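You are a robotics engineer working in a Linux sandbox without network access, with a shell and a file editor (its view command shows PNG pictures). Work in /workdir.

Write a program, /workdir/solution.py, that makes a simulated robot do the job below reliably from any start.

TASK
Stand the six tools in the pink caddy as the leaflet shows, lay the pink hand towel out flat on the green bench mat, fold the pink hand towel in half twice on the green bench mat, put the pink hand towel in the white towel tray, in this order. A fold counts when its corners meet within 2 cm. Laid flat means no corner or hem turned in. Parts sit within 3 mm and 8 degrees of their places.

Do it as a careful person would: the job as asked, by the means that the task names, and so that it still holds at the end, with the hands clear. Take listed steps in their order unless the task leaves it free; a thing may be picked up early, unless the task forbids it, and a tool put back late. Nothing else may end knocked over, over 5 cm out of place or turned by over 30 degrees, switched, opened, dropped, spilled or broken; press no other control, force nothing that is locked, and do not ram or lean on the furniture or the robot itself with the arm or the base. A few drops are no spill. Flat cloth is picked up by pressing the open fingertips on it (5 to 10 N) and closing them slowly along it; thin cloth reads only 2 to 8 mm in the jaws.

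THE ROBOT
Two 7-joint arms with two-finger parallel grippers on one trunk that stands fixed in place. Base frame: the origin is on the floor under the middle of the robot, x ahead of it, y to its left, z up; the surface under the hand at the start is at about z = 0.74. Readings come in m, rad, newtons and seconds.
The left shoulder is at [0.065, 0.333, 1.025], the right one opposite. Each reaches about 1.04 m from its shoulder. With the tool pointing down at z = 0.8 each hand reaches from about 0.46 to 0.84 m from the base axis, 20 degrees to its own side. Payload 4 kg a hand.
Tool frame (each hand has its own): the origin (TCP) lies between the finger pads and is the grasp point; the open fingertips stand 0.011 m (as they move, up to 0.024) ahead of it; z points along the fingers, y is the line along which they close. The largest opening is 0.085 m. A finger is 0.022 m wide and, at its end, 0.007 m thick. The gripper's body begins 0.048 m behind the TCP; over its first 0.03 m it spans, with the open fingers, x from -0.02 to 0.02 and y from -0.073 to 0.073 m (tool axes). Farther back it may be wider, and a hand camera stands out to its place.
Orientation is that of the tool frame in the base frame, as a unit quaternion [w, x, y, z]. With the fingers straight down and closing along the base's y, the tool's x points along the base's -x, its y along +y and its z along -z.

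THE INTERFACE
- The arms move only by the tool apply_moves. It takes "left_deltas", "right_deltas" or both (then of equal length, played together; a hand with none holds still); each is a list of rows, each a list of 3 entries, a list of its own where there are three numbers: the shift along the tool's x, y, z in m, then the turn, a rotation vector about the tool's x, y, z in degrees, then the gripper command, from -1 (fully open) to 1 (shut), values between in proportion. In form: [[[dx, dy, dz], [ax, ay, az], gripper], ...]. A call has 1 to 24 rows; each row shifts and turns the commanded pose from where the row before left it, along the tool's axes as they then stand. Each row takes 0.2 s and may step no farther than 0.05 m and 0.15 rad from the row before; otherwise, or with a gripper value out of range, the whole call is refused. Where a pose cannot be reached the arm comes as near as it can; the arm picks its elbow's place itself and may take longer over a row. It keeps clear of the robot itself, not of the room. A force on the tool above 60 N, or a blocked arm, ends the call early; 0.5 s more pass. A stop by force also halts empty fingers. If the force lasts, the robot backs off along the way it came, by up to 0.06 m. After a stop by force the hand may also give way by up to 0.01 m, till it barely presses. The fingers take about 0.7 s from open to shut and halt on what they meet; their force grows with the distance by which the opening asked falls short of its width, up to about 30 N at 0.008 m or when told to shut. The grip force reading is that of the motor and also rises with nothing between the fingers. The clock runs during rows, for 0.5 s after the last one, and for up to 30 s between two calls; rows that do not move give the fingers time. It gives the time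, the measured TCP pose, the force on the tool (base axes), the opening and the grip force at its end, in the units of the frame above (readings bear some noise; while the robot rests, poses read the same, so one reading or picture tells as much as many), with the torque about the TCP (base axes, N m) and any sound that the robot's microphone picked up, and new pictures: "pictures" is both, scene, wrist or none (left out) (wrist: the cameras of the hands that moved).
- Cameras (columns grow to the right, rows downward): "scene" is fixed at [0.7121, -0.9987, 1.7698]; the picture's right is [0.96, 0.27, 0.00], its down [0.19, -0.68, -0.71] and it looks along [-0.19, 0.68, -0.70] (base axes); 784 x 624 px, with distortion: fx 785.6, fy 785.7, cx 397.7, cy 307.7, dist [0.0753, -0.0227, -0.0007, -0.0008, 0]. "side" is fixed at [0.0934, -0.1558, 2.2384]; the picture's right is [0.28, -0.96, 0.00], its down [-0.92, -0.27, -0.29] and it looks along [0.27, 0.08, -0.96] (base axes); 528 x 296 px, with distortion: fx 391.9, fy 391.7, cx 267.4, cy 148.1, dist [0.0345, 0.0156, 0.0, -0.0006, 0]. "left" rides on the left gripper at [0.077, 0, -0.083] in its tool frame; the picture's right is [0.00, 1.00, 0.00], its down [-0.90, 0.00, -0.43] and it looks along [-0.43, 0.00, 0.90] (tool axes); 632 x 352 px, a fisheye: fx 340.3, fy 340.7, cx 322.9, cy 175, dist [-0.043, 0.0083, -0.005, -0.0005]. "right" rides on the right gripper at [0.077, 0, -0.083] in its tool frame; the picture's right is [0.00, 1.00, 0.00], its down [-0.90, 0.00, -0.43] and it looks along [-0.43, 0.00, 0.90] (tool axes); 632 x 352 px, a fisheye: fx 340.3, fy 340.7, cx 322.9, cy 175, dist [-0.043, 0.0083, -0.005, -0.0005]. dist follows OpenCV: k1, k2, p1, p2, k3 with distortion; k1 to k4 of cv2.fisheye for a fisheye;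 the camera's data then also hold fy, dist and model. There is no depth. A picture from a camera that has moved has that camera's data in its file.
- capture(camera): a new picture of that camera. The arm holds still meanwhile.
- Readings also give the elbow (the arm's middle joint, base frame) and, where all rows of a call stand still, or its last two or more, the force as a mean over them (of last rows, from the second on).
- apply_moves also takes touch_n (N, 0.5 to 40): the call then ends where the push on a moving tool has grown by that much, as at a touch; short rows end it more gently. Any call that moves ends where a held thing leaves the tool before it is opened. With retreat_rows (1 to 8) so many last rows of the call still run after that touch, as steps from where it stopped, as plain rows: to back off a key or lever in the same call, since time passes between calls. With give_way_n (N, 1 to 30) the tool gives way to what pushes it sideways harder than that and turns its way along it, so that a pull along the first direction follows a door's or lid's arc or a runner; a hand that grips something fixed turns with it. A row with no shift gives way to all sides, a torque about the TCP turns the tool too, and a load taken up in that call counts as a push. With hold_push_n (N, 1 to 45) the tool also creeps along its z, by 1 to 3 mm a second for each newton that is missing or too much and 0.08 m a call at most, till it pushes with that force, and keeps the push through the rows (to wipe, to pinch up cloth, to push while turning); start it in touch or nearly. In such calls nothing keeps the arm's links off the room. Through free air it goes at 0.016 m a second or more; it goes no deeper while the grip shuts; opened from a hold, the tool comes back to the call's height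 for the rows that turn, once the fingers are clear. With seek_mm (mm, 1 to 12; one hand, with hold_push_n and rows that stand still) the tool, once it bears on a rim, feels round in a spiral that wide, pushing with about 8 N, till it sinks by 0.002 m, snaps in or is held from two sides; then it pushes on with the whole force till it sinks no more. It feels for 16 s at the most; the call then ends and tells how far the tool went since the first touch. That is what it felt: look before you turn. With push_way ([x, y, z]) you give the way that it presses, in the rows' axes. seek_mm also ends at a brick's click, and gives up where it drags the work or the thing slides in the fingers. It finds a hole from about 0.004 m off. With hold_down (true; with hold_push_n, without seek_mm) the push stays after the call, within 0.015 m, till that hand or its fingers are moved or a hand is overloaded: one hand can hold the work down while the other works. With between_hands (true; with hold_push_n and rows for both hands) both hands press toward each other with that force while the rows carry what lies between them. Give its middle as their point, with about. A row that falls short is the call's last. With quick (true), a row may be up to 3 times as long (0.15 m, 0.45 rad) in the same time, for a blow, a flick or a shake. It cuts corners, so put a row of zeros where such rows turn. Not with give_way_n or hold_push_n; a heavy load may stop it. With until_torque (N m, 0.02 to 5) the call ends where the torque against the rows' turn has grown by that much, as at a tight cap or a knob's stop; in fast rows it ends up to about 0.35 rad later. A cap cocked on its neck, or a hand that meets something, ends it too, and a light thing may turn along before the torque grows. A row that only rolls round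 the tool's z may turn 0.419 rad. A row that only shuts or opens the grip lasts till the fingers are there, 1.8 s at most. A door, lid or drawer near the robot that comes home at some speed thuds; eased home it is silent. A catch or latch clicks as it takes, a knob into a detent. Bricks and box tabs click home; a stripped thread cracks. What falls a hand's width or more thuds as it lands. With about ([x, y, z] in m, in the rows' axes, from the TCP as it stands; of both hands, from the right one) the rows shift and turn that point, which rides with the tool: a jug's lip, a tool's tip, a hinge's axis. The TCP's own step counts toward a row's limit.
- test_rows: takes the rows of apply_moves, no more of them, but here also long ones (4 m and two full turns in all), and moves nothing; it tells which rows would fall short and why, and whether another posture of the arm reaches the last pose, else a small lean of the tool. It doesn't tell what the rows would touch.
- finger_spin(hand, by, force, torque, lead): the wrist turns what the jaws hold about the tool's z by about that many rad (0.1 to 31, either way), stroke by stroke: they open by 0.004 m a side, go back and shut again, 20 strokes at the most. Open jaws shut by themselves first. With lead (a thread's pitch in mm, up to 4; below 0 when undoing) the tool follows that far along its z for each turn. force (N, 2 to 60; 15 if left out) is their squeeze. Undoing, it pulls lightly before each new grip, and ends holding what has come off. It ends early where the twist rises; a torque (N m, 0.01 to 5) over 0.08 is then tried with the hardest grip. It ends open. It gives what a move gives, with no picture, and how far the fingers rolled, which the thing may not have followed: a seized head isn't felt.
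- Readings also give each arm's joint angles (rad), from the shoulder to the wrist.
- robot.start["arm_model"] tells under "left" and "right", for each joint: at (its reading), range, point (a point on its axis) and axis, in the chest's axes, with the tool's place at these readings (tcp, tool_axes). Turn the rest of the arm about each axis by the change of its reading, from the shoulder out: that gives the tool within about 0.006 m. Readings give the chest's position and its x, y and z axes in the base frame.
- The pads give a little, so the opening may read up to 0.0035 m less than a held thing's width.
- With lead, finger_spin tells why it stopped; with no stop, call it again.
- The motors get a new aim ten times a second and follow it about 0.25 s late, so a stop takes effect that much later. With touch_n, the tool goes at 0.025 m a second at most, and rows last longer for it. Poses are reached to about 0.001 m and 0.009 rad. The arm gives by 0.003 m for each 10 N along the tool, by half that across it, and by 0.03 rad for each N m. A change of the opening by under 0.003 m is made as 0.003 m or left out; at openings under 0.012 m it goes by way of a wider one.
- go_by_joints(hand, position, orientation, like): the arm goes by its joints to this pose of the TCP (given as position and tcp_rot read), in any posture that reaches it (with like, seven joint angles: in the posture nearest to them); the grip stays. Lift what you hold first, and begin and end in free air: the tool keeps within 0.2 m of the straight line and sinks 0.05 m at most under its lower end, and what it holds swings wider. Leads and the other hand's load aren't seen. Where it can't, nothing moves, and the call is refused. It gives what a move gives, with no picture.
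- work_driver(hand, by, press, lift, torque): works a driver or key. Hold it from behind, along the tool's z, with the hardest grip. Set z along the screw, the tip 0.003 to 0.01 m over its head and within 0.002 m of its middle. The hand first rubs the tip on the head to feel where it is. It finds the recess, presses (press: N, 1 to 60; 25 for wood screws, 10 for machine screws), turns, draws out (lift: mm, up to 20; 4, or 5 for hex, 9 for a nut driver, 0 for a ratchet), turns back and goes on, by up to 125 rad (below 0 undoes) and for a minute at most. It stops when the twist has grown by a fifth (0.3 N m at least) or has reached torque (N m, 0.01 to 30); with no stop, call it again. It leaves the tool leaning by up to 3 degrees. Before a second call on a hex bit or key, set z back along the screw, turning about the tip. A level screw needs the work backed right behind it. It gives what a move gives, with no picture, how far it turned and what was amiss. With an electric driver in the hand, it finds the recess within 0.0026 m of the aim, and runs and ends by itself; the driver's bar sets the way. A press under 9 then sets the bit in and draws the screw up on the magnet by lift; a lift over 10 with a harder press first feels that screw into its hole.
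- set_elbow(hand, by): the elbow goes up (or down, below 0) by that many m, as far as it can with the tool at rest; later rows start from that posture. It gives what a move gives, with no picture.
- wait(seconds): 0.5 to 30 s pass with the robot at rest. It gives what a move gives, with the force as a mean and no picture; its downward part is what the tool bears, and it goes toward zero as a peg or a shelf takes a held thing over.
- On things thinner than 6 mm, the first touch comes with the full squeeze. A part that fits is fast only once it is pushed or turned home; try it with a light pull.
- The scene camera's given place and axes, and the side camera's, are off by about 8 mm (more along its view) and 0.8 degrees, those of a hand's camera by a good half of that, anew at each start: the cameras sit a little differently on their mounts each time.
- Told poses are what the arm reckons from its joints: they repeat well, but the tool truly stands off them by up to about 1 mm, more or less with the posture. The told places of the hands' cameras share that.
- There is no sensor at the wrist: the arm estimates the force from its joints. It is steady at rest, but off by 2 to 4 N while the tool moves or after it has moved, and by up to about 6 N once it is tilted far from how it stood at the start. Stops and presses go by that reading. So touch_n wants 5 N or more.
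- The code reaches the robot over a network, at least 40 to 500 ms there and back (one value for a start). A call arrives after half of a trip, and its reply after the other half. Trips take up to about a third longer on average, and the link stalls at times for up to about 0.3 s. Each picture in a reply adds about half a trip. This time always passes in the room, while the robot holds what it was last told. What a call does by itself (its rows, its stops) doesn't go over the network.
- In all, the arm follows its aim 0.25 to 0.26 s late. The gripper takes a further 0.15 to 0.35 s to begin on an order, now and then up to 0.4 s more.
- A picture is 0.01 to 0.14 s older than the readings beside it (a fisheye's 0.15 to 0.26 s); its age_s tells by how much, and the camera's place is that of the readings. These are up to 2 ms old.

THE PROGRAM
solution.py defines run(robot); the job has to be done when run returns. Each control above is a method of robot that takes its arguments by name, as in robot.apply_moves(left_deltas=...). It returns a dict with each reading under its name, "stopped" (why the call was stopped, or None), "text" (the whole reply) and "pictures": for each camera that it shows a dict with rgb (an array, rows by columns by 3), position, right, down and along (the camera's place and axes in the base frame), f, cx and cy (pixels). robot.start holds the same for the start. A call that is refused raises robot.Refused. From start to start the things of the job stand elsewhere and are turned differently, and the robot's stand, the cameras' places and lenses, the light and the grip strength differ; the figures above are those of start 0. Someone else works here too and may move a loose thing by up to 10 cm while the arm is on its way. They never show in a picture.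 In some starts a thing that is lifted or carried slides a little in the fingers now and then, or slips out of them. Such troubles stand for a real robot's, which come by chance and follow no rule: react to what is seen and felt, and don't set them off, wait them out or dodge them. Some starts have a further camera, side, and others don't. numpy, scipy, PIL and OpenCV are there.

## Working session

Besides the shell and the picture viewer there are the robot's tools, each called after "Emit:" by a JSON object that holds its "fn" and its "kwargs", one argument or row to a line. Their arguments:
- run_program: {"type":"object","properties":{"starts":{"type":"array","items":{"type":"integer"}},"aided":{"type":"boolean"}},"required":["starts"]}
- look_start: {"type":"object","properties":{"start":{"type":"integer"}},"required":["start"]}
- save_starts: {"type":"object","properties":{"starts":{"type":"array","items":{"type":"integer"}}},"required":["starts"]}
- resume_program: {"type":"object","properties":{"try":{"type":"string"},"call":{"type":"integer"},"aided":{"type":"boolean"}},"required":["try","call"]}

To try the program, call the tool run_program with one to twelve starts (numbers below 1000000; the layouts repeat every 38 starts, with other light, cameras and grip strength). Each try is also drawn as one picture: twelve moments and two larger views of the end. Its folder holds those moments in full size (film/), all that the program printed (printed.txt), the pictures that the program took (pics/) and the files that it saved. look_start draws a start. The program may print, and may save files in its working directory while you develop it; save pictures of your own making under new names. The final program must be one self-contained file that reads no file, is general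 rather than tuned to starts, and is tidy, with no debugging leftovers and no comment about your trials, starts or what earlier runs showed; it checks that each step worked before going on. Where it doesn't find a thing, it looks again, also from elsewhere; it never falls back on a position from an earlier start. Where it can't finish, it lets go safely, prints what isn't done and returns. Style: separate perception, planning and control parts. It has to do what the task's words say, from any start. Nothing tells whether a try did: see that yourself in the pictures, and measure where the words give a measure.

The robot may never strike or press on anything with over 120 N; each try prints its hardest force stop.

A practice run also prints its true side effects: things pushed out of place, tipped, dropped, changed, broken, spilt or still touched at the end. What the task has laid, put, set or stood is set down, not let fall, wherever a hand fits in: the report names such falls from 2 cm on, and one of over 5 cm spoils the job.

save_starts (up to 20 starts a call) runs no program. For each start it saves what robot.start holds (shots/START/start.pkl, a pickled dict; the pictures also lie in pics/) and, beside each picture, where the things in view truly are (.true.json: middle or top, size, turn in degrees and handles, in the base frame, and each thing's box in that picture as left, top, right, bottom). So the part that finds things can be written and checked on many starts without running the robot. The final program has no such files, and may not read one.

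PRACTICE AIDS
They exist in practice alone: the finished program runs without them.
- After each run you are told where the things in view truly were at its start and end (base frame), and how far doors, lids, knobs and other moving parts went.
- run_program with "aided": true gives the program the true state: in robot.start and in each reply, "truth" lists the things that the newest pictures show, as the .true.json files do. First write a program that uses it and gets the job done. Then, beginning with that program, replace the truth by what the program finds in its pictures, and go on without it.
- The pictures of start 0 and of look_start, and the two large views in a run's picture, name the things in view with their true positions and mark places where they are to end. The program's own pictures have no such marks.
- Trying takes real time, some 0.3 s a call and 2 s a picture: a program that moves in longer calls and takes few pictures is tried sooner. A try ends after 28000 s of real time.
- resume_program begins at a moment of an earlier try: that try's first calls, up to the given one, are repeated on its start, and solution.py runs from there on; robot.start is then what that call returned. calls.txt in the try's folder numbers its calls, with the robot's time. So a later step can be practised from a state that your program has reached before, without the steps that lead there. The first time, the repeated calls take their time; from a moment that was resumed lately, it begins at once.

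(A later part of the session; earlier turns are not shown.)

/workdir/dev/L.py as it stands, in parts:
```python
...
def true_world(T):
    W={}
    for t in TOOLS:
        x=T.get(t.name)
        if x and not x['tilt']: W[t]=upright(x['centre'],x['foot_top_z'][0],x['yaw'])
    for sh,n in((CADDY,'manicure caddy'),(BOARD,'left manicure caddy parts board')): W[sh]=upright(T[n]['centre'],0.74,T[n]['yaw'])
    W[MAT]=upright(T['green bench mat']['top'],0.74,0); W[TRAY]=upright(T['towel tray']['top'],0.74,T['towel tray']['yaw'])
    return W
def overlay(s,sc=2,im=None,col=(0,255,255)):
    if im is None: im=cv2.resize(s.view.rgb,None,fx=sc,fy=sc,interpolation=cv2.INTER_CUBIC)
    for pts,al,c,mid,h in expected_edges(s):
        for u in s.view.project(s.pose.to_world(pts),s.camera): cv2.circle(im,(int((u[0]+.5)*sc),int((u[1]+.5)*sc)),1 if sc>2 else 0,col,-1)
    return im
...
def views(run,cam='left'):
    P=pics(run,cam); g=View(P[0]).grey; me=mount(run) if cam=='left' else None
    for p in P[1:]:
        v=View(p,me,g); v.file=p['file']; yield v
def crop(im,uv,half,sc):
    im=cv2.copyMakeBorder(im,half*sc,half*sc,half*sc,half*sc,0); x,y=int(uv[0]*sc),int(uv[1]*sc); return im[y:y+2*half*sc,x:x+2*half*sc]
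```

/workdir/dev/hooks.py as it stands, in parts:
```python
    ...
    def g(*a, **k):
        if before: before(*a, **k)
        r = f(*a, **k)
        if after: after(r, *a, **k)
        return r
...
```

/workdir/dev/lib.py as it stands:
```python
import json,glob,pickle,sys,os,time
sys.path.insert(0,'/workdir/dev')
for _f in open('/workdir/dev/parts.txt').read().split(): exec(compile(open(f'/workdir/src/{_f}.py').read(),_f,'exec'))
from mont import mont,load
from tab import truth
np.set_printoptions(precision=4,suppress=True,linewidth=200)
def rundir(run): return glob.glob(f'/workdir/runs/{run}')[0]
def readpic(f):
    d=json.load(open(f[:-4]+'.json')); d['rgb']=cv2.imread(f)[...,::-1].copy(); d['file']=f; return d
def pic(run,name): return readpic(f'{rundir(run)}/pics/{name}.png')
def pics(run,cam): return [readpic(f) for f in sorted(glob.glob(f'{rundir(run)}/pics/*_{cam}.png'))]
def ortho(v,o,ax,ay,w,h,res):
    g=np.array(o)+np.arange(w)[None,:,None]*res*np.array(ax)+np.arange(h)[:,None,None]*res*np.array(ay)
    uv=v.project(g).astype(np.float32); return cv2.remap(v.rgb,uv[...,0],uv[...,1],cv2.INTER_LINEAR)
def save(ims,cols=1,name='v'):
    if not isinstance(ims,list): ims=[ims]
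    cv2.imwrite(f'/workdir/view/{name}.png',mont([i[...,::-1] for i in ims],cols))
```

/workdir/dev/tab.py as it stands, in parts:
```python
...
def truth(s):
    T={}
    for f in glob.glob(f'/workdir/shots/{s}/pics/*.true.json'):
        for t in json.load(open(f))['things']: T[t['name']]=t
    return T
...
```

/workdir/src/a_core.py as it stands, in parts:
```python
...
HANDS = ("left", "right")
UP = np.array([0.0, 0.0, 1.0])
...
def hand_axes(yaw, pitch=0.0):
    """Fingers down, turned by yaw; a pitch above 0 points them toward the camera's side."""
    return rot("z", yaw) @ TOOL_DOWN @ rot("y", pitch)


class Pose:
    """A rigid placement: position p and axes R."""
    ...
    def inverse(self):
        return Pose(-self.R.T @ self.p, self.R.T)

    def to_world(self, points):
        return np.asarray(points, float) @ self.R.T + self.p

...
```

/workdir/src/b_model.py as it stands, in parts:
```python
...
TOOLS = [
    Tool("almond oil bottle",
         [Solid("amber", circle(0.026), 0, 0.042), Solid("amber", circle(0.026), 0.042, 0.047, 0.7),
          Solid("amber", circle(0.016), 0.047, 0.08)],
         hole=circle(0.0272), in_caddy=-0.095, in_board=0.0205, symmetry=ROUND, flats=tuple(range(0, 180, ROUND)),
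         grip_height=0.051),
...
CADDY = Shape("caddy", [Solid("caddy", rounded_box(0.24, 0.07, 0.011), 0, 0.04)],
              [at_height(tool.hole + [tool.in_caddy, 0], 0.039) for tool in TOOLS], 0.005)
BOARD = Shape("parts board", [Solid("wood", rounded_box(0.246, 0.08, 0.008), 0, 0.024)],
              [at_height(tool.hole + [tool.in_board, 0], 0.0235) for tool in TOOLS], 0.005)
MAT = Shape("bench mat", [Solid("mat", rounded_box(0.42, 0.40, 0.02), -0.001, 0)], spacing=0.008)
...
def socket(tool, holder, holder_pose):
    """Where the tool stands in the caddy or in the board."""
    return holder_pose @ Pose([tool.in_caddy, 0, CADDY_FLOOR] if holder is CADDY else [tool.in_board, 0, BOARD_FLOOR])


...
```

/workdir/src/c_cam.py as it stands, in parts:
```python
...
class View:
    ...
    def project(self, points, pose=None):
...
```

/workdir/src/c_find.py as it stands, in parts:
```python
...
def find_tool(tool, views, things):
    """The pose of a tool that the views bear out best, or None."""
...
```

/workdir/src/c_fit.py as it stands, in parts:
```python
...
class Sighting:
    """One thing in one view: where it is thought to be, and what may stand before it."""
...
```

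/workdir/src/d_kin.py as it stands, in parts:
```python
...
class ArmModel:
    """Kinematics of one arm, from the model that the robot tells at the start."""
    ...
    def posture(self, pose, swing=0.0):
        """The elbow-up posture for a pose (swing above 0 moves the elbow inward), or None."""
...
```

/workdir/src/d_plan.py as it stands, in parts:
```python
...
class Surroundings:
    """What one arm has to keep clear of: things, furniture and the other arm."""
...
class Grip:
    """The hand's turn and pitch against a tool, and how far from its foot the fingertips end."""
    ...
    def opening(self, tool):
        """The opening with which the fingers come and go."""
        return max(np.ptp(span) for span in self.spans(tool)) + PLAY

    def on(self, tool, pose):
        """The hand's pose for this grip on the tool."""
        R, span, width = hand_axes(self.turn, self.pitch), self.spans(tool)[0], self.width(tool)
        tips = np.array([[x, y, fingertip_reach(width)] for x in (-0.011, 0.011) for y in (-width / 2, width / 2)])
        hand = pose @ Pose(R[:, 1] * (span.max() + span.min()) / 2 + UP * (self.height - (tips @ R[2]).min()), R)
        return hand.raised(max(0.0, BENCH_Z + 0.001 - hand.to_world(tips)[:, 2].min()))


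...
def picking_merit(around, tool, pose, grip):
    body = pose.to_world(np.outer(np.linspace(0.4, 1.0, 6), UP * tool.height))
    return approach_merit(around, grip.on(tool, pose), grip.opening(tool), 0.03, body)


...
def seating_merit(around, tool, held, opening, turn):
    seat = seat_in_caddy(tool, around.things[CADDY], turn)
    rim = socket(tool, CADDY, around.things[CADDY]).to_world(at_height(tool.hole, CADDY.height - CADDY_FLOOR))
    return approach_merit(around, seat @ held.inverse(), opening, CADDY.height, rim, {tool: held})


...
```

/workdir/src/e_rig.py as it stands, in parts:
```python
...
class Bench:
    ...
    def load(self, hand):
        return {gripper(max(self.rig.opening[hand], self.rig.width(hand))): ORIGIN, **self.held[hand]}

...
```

Emit:
{"fn": "run_program", "kwargs": {
  "starts": [13,16,17,18],
  "aided": true
}}

```text
start 13: the program ran to its end; ended at 340 s after 132 calls; force stops 0; side effects: none; picture: runs/009_start13/film.png
truly, at the start (base frame, m): manicure caddy middle [0.659, 0.189, 0.76], turned 129.0 degrees; almond oil bottle middle [0.443, 0.216, 0.784], turned -102.0 degrees; shine block middle [0.493, 0.396, 0.785], turned 103.0 degrees; glass nail file middle [0.434, 0.176, 0.806], turned -102.0 degrees; dusting brush middle [0.424, 0.398, 0.789], turned -122.0 degrees; corrector pen middle [0.453, 0.256, 0.8], turned -102.0 degrees; balm stick middle [0.459, 0.296, 0.781], turned -102.0 degrees; pink hand towel middle [0.537, -0.06, 0.758], its own corners [[0.514, -0.027, 0.743], [0.475, -0.144, 0.743], [0.679, -0.074, 0.744], [0.604, 0.096, 0.744]], 40% lying open; green bench mat top [0.588, -0.07, 0.74], turned -90.0 degrees; towel tray top [0.573, -0.33, 0.744], turned -62.0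 degrees; left manicure caddy parts board middle [0.447, 0.237, 0.752], turned -102.0 degrees; white towel tray middle [0.573, -0.33, 0.755], turned -62.0 degrees
truly, at the end (base frame, m): manicure caddy middle [0.659, 0.189, 0.76], turned 129.0 degrees; almond oil bottle middle [0.719, 0.115, 0.792], turned -111.0 degrees; shine block middle [0.694, 0.146, 0.797], turned 39.0 degrees; glass nail file middle [0.434, 0.176, 0.806], turned -102.0 degrees; dusting brush middle [0.648, 0.202, 0.802], turned 129.0 degrees; corrector pen middle [0.452, 0.256, 0.8], turned -102.0 degrees; balm stick middle [0.459, 0.296, 0.781], turned -102.0 degrees; pink hand towel middle [0.537, -0.06, 0.758], its own corners [[0.514, -0.027, 0.743], [0.475, -0.144, 0.743], [0.679, -0.074, 0.744], [0.604, 0.096, 0.744]], 40% lying open; green bench mat top [0.588, -0.07, 0.74], turned -90.0 degrees; towel tray top [0.573, -0.33, 0.744], turned -62.0 degrees; left manicure caddy parts board middle [0.447, 0.237, 0.752], turned -102.0 degrees; white towel tray middle [0.573, -0.33, 0.755], turned -62.0 degrees; manicure caddy leaflet middle [0.918, 0.038, 0.873], turned -80.0 degrees
Not done: something has been moved.

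start 16: the program ran to its end; ended at 219 s after 76 calls; force stops 0; side effects: none; picture: runs/009_start16/film.png
truly, at the start (base frame, m): manicure caddy middle [0.607, 0.305, 0.76], turned -96.0 degrees; almond oil bottle middle [0.516, 0.324, 0.78], turned 120.0 degrees; shine block middle [0.4, 0.248, 0.785], turned -36.0 degrees; glass nail file middle [0.458, 0.298, 0.806], turned -90.0 degrees; dusting brush middle [0.406, 0.301, 0.789], turned -58.0 degrees; corrector pen middle [0.459, 0.38, 0.8], turned -90.0 degrees; balm stick middle [0.458, 0.42, 0.781], turned -90.0 degrees; pink hand towel middle [0.538, 0.057, 0.757], its own corners [[0.526, 0.089, 0.743], [0.459, -0.013, 0.743], [0.662, 0.002, 0.748], [0.667, 0.175, 0.744]], 44% lying open; green bench mat top [0.588, 0.03, 0.74], turned -90.0 degrees; towel tray top [0.617, -0.324, 0.744], turned -78.0 degrees; left manicure caddy parts board middle [0.458, 0.36, 0.752], turned -90.0 degrees; white towel tray middle [0.617, -0.324, 0.755], turned -78.0 degrees
truly, at the end (base frame, m): manicure caddy middle [0.607, 0.305, 0.76], turned -96.0 degrees; almond oil bottle middle [0.617, 0.399, 0.792], turned 114.0 degrees; shine block middle [0.613, 0.359, 0.797], turned -7.0 degrees; glass nail file middle [0.458, 0.298, 0.806], turned -90.0 degrees; dusting brush middle [0.406, 0.301, 0.789], turned -58.0 degrees; corrector pen middle [0.459, 0.38, 0.8], turned -90.0 degrees; balm stick middle [0.458, 0.42, 0.781], turned -90.0 degrees; pink hand towel middle [0.538, 0.057, 0.757], its own corners [[0.526, 0.089, 0.743], [0.459, -0.013, 0.743], [0.662, 0.002, 0.748], [0.667, 0.175, 0.744]], 44% lying open; green bench mat top [0.588, 0.03, 0.74], turned -90.0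 degrees; towel tray top [0.617, -0.324, 0.744], turned -78.0 degrees; left manicure caddy parts board middle [0.458, 0.36, 0.752], turned -90.0 degrees; white towel tray middle [0.617, -0.324, 0.755], turned -78.0 degrees
Not done: the dusting brush cannot be gripped where it is.

start 17: the program ran to its end; ended at 256 s after 92 calls; force stops 0; side effects: none; picture: runs/009_start17/film.png
truly, at the start (base frame, m): manicure caddy middle [0.709, 0.288, 0.76], turned -148.0 degrees; almond oil bottle middle [0.525, 0.283, 0.784], turned -87.0 degrees; shine block middle [0.472, 0.274, 0.785], turned -87.0 degrees; glass nail file middle [0.527, 0.242, 0.806], turned -87.0 degrees; dusting brush middle [0.45, 0.396, 0.789], turned -116.0 degrees; corrector pen middle [0.525, 0.324, 0.8], turned -87.0 degrees; balm stick middle [0.521, 0.364, 0.781], turned -87.0 degrees; pink hand towel middle [0.581, -0.04, 0.758], its own corners [[0.574, -0.004, 0.743], [0.513, -0.114, 0.743], [0.7, -0.161, 0.743], [0.706, 0.076, 0.745]], 45% lying open; green bench mat top [0.638, -0.02, 0.74], turned -90.0 degrees; towel tray top [0.589, -0.331, 0.744], turned -103.0 degrees; left manicure caddy parts board middle [0.524, 0.304, 0.752], turned -87.0 degrees; white towel tray middle [0.589, -0.331, 0.755], turned -103.0 degrees
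truly, at the end (base frame, m): manicure caddy middle [0.706, 0.287, 0.76], turned -148.0 degrees; almond oil bottle middle [0.787, 0.338, 0.792], turned -58.0 degrees; shine block middle [0.753, 0.317, 0.797], turned -58.0 degrees; glass nail file middle [0.527, 0.242, 0.806], turned -87.0 degrees; dusting brush middle [0.45, 0.396, 0.789], turned -116.0 degrees; corrector pen middle [0.524, 0.324, 0.8], turned -87.0 degrees; balm stick middle [0.521, 0.364, 0.781], turned -87.0 degrees; pink hand towel middle [0.581, -0.04, 0.758], its own corners [[0.574, -0.004, 0.743], [0.513, -0.114, 0.743], [0.7, -0.161, 0.743], [0.706, 0.076, 0.745]], 45% lying open; green bench mat top [0.638, -0.02, 0.74], turned -90.0 degrees; towel tray top [0.589, -0.331, 0.744], turned -103.0 degrees; left manicure caddy parts board middle [0.524, 0.304, 0.752], turned -87.0 degrees; white towel tray middle [0.589, -0.331, 0.755], turned -103.0 degrees
Not done: the left hand has no clear way.

start 18: the program ran to its end; ended at 428 s after 123 calls; force stops 0; side effects: none; picture: runs/009_start18/film.png
truly, at the start (base frame, m): manicure caddy middle [0.724, 0.253, 0.76], turned 26.0 degrees; almond oil bottle middle [0.607, 0.149, 0.753], turned -180.0 degrees; shine block middle [0.448, 0.208, 0.785], turned 39.0 degrees; glass nail file middle [0.508, 0.198, 0.806], turned -90.0 degrees; dusting brush middle [0.556, 0.395, 0.789], turned 15.0 degrees; corrector pen middle [0.51, 0.28, 0.8], turned -90.0 degrees; balm stick middle [0.508, 0.32, 0.781], turned -90.0 degrees; pink hand towel middle [0.619, -0.099, 0.759], its own corners [[0.61, -0.077, 0.743], [0.555, -0.181, 0.743], [0.772, -0.168, 0.743], [0.656, 0.017, 0.748]], 36% lying open;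 green bench mat top [0.638, -0.07, 0.74], turned -90.0 degrees; towel tray top [0.633, -0.356, 0.744], turned -62.0 degrees; left manicure caddy parts board middle [0.508, 0.26, 0.752], turned -90.0 degrees
truly, at the end (base frame, m): manicure caddy middle [0.723, 0.254, 0.76], turned 26.0 degrees; almond oil bottle middle [0.638, 0.213, 0.792], turned 57.0 degrees; shine block middle [0.674, 0.23, 0.797], turned 26.0 degrees; glass nail file middle [0.508, 0.198, 0.806], turned -90.0 degrees; dusting brush middle [0.555, 0.395, 0.789], turned 17.0 degrees; corrector pen middle [0.51, 0.28, 0.8], turned -90.0 degrees; balm stick middle [0.508, 0.32, 0.781], turned -90.0 degrees; pink hand towel middle [0.619, -0.099, 0.759], its own corners [[0.61, -0.077, 0.743], [0.555, -0.181, 0.743], [0.772, -0.168, 0.743], [0.656, 0.017, 0.748]], 36% lying open; green bench mat top [0.638, -0.07, 0.74], turned -90.0 degrees; towel tray top [0.633, -0.356, 0.744], turned -62.0 degrees; left manicure caddy parts board middle [0.508, 0.26, 0.752], turned -90.0 degrees; white towel tray middle [0.633, -0.356, 0.755], turned -62.0 degrees
Not done: something has been moved.
```

```bash
cd /workdir && cat > dev/t10.py <<'E'
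exec(open('/workdir/dev/L.py').read())
B=TOOLS[2]
for s in (0,2,3,4,5,7,14,16,25,26,27):
    T=truth(s); W=true_world(T); D=load(s); A={h:ArmModel(D,h) for h in HANDS}
    for t in TOOLS[:2]: W[t]=socket(t,CADDY,W[CADDY])
    qr=A['right'].posture(Pose(W[MAT].p+[-0.08,-0.3,0.3],hand_axes(180)))
    ar=Surroundings(A['left'],{k:v for k,v in W.items() if k is not B},A['right'],qr); o=f"{s:2d} "
    for pitch in (24,-24,32,-32,40,-40):
        gs=[Grip(f+sd,pitch,.031) for f in B.flats for sd in (0,180)]
        pk=sum(picking_merit(ar,B,W[B],g) is not None for g in gs)
        se=sum(seating_merit(ar,B,g.on(B,W[B]).inverse()@W[B],g.opening(B),0) is not None for g in gs)
        o+=f" p{pitch}: {pk}/{se}"
    print(o)
E
python3 dev/t10.py; grep -B7 SETBACK runs/009_start13/log.txt | grep -v "#" | sed -E 's/ +/ /g; s/\[0.*//' | head -20;  grep -B5 SETBACK runs/009_start18/log.txt | grep -v "#" | sed -E 's/ +/ /g; s/\[0.*//' | head -20; grep -B12 -m1 SETBACK runs/009_start17/log.txt | sed -E 's/ +/ /g' | cut -c1-170
```

```text
 0  p24: 2/6 p-24: 2/6 p32: 1/4 p-32: 1/5 p40: 0/2 p-40: 0/3
 2  p24: 1/5 p-24: 0/4 p32: 0/5 p-32: 0/4 p40: 0/1 p-40: 0/0
 3  p24: 3/4 p-24: 3/4 p32: 3/4 p-32: 3/4 p40: 0/3 p-40: 0/3
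 4  p24: 2/5 p-24: 2/6 p32: 0/4 p-32: 0/4 p40: 0/3 p-40: 0/2
 5  p24: 2/4 p-24: 2/4 p32: 2/3 p-32: 2/3 p40: 0/1 p-40: 0/1
 7  p24: 2/4 p-24: 2/4 p32: 2/4 p-32: 2/4 p40: 0/3 p-40: 0/2
14  p24: 0/6 p-24: 0/6 p32: 0/6 p-32: 0/6 p40: 0/3 p-40: 0/1
16  p24: 0/5 p-24: 0/5 p32: 0/5 p-32: 0/4 p40: 0/3 p-40: 0/2
25  p24: 2/6 p-24: 2/6 p32: 0/4 p-32: 0/4 p40: 0/2 p-40: 0/2
26  p24: 1/6 p-24: 1/6 p32: 1/6 p-32: 1/6 p40: 0/3 p-40: 0/4
27  p24: 2/4 p-24: 2/5 p32: 0/3 p-32: 0/2 p40: 0/2 p-40: 0/2
 98.7 133 track shine block 138 / 138 [-0.3 -0.4 1.9] 
 108.0 144 SETBACK the left hand was stopped on its way
--
 182.2 244 track dusting brush 130 / 225 [ 0.2 -0.3 -10.6] 
 192.5 254 SETBACK the dusting brush is not rightly between the pads
--
 274.6 410 track dusting brush 0 / 80 
 274.6 410 SETBACK the dusting brush does not stand in its socket
--
 299.1 460 plan dusting brush (Grip(turn=30, pitch=40, height=0.031), 0)
 308.2 473 track parts board 184 / 184 [ 0.2 -0.5 4.6] 
 308.2 473 track almond oil bottle 33 / 59 [-1. -0.2 -0. ] 
 308.2 473 track shine block 95 / 98 [-1.1 0.1 2.5] 
 308.2 473 track dusting brush 25 / 171 [-0.5 0.8 5.3] 
 308.2 473 SETBACK something has been moved
--
 330.7 517 plan dusting brush (Grip(turn=30, pitch=40, height=0.031), 0)
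 339.6 530 track parts board 174 / 174 [-0.2 -0.7 2.7] 
 339.6 530 track almond oil bottle 34 / 58 [-0.9 -0.6 0. ] 
 339.6 530 track shine block 88 / 98 [-1. -0.2 4.9] 
 265.9 407 track parts board 197 / 225 [-0.1 -0.2 2.7] 
 265.9 407 track almond oil bottle 0 / 0 
 265.9 407 track shine block 0 / 0 
 265.9 407 track dusting brush 67 / 302 [ 2.6 -0.3 62.2] 
 265.9 407 SETBACK something has been moved
--
 297.3 464 plan dusting brush (Grip(turn=330, pitch=-40, height=0.031), 300)
 311.9 484 track parts board 206 / 226 [ 0. -0.6 3.4] 
 311.9 484 track almond oil bottle 0 / 32 
 311.9 484 SETBACK something has been moved
--
 369.5 583 track dusting brush 135 / 241 [ 0.1 -1.1 -32.7] 
 381.8 603 SETBACK the dusting brush is not rightly between the pads
--
 411.4 662 plan dusting brush (Grip(turn=330, pitch=-40, height=0.031), 300)
 427.2 685 track parts board 203 / 224 [ 0. -0.4 1.3] 
 427.2 685 track almond oil bottle 0 / 46 
 427.2 685 SETBACK something has been moved
 144.7 200 track balm stick 54 / 90 [ 0.2 -1.1 19.3] [0.5215 0.3629 0.744 ] yaw -86.6 z [0. 0. 1.] TRUE [0.521, 0.364, 0.781] yaw -87.0 tilt 0 z [0.744, 0.818]
 144.7 200 track corrector pen 91 / 118 [-0.4 -1. 22.8] [0.5221 0.3227 0.744 ] yaw -86.5 z [0. 0. 1.] TRUE [0.524, 0.324, 0.8] yaw -87.0 tilt 0 z [0.744, 0.856]
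 146.8 202 #56 apply 1 | l [0.4543, 0.3998, 0.9268] e=[-0. -0.3 -0.2] [ 0. 0. -0.2] F=[0.8, -1.2, -1.4] w=0.042 gf=0.1 
 146.8 202 route gap -0.014092836236459128
 146.8 202 route gap -0.014092836236459128
 146.8 202 route gap -0.014092836236459128
 146.8 202 route gap -0.014092836236459128
 146.8 202 route gap None
 146.8 203 route gap -0.014092836236459128
 146.8 203 route gap -0.014092836236459128
 146.8 203 route gap None
 146.8 203 route gap None
 146.8 203 SETBACK the left hand has no clear way
```

```bash
cd /workdir && grep -B4 -m1 SETBACK runs/009_start13/log.txt | sed -E 's/ +/ /g' | cut -c1-420; grep -h "gf=[1234][0-9]" runs/009_start1[38]/log.txt | grep "apply 7  " | sed 's/.*w=0.0//; s/ gf=/@/; s/ *$//' | tr '\n' ' '; grep -h INHAND runs/009_start1*/log.txt | sed -E 's/.*INHAND [a-z]* //; s/ +/ /g; s/true-//g' | awk 'NR%2==0'; grep -h "STOP\|stopped in\|seek" runs/009_start17/log.txt | sed -E 's/ +/ /g' | cut -c1-150
cat > dev/t11.py <<'E'
exec(open('/workdir/dev/L.py').read())
B=TOOLS[2]; ims=[]
for run in ('008_start14','007_start2','008_start8'):
    s=int(run.split('start')[1]); W=true_world(truth(s)); V=list(views(run))[4:7]
    th={k:W[k] for k in (MAT,CADDY,BOARD,TOOLS[0],TOOLS[1]) if k in W}
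    P=find_tool(B,V,th)
    for v in V:
        uv=v.project(W[B].to_world(UP*.04)); v.rgb=(255*(v.rgb/255)**.6).astype(np.uint8)
        ims.append(crop(overlay(Sighting(v,B,P,th),5),uv,30,5))
save(ims,3)
E
python3 dev/t11.py
```

```text
 102.0 136 #40 apply 11 {'touch_n': 9} | l [0.4931, 0.3953, 0.8172] e=[-0.3 0.1 -0.2] [ 0. -0.1 0.2] F=[-0.1, -1.5, 2.9] w=0.0385 gf=0.1 
 104.8 140 #41 apply 7 | l [0.493, 0.3953, 0.8173] e=[-0.4 0.1 -0.1] [ 0. -0.1 -0.1] F=[-0.2, -1.2, 3.2] w=0.0187 gf=24.3 
 106.2 141 #42 apply 3 | l [0.4926, 0.3953, 0.8473] e=[-0.4 0. 0. ] [ 0. 0. -0.] F=[0.4, 0.8, -0.9] w=0.0187 gf=24.8 
 108.0 144 #43 apply 6 | l [0.4925, 0.3953, 0.968] e=[0. 0. 0.] [0. 0. 0.] F=[-2.9, -0.9, -0.5] w=0.0141 gf=0.0 stopped in row 6 (left hand): the held thing left the tool; ['heard: thud']
 108.0 144 SETBACK the left hand was stopped on its way
156@42.5 187@24.3 187@24.2 196@36.7 187@40.2 187@39.9 251@28.2 16@21.5 198@18.6 198@26.0 oil bottle nominal [-0.4 1.4 0.6] fit [-0.4 1.4 -3.4] fit tip [0. 0. 0.] tilt 0 yaw -0.3
block nominal [-1. 0.1 -0.9] fit [-1. 0.1 -0.9] fit tip [0. 0. 0.] tilt 0 yaw -0.1
brush nominal [ 1.7 -0.6 0. ] fit [ 1.7 -0.6 0. ] fit tip [0. 0. 0.] tilt 0 yaw -1.3
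oil bottle nominal [-1.4 -0.1 0.1] fit [-1.3 -0.1 -6.9] fit tip [0. 0. 0.] tilt 0 yaw 0.8
block nominal [-0.5 -0.2 -3.3] fit [-0.5 -0.2 -0.3] fit tip [0. 0. 0.] tilt 1 yaw -0.0
oil bottle nominal [-0.3 -0.1 0. ] fit [-0.2 -0.1 -5. ] fit tip [0. 0. 0.] tilt 0 yaw 0.4
block nominal [-0. -0.9 -0.6] fit [-0. -0.9 -2.6] fit tip [0. 0. 0.] tilt 0 yaw 0.1
oil bottle nominal [ 1.1 2.3 -2.2] fit [ 1.1 2.3 -2.2] fit tip [0. 0. 0.] tilt 1 yaw -0.4
oil bottle nominal [ 1.6 1.8 -1.1] fit [ 1.6 1.8 -1.1] fit tip [0. 0. 0.] tilt 0 yaw 0.5
oil bottle nominal [ 0.7 1.4 -1.7] fit [ 0.7 1.4 -1.7] fit tip [0. 0. 0.] tilt 1 yaw 0.8
block nominal [ 0.1 -0.5 -4.7] fit [ 0.1 -0.6 -0.7] fit tip [0. 0. 0.] tilt 0 yaw 0.1
 85.7 116 #29 apply 13 {'touch_n': 8} | l [0.7902, 0.3387, 0.8283] e=[0. 0. 0.] [0. 0. 0.] F=[-0.9, -1.7, 1.1] w=0.016 gf=40.9 stopped in row 13 (left
 124.9 172 #48 apply 12 {'touch_n': 8} | l [0.7564, 0.317, 0.8559] e=[0. 0. 0.] [0. 0. 0.] F=[-2.0, -1.2, -0.2] w=0.0192 gf=21.2 stopped in row 7 (lef
 134.2 187 #49 apply 4 {'hold_push_n': 12, 'seek_mm': 4} | l [0.7503, 0.3164, 0.8298] e=[0. 0. 0.] [0. 0. 0.] F=[1.5, -0.8, 0.4] w=0.0192 gf=21.5 stop
```

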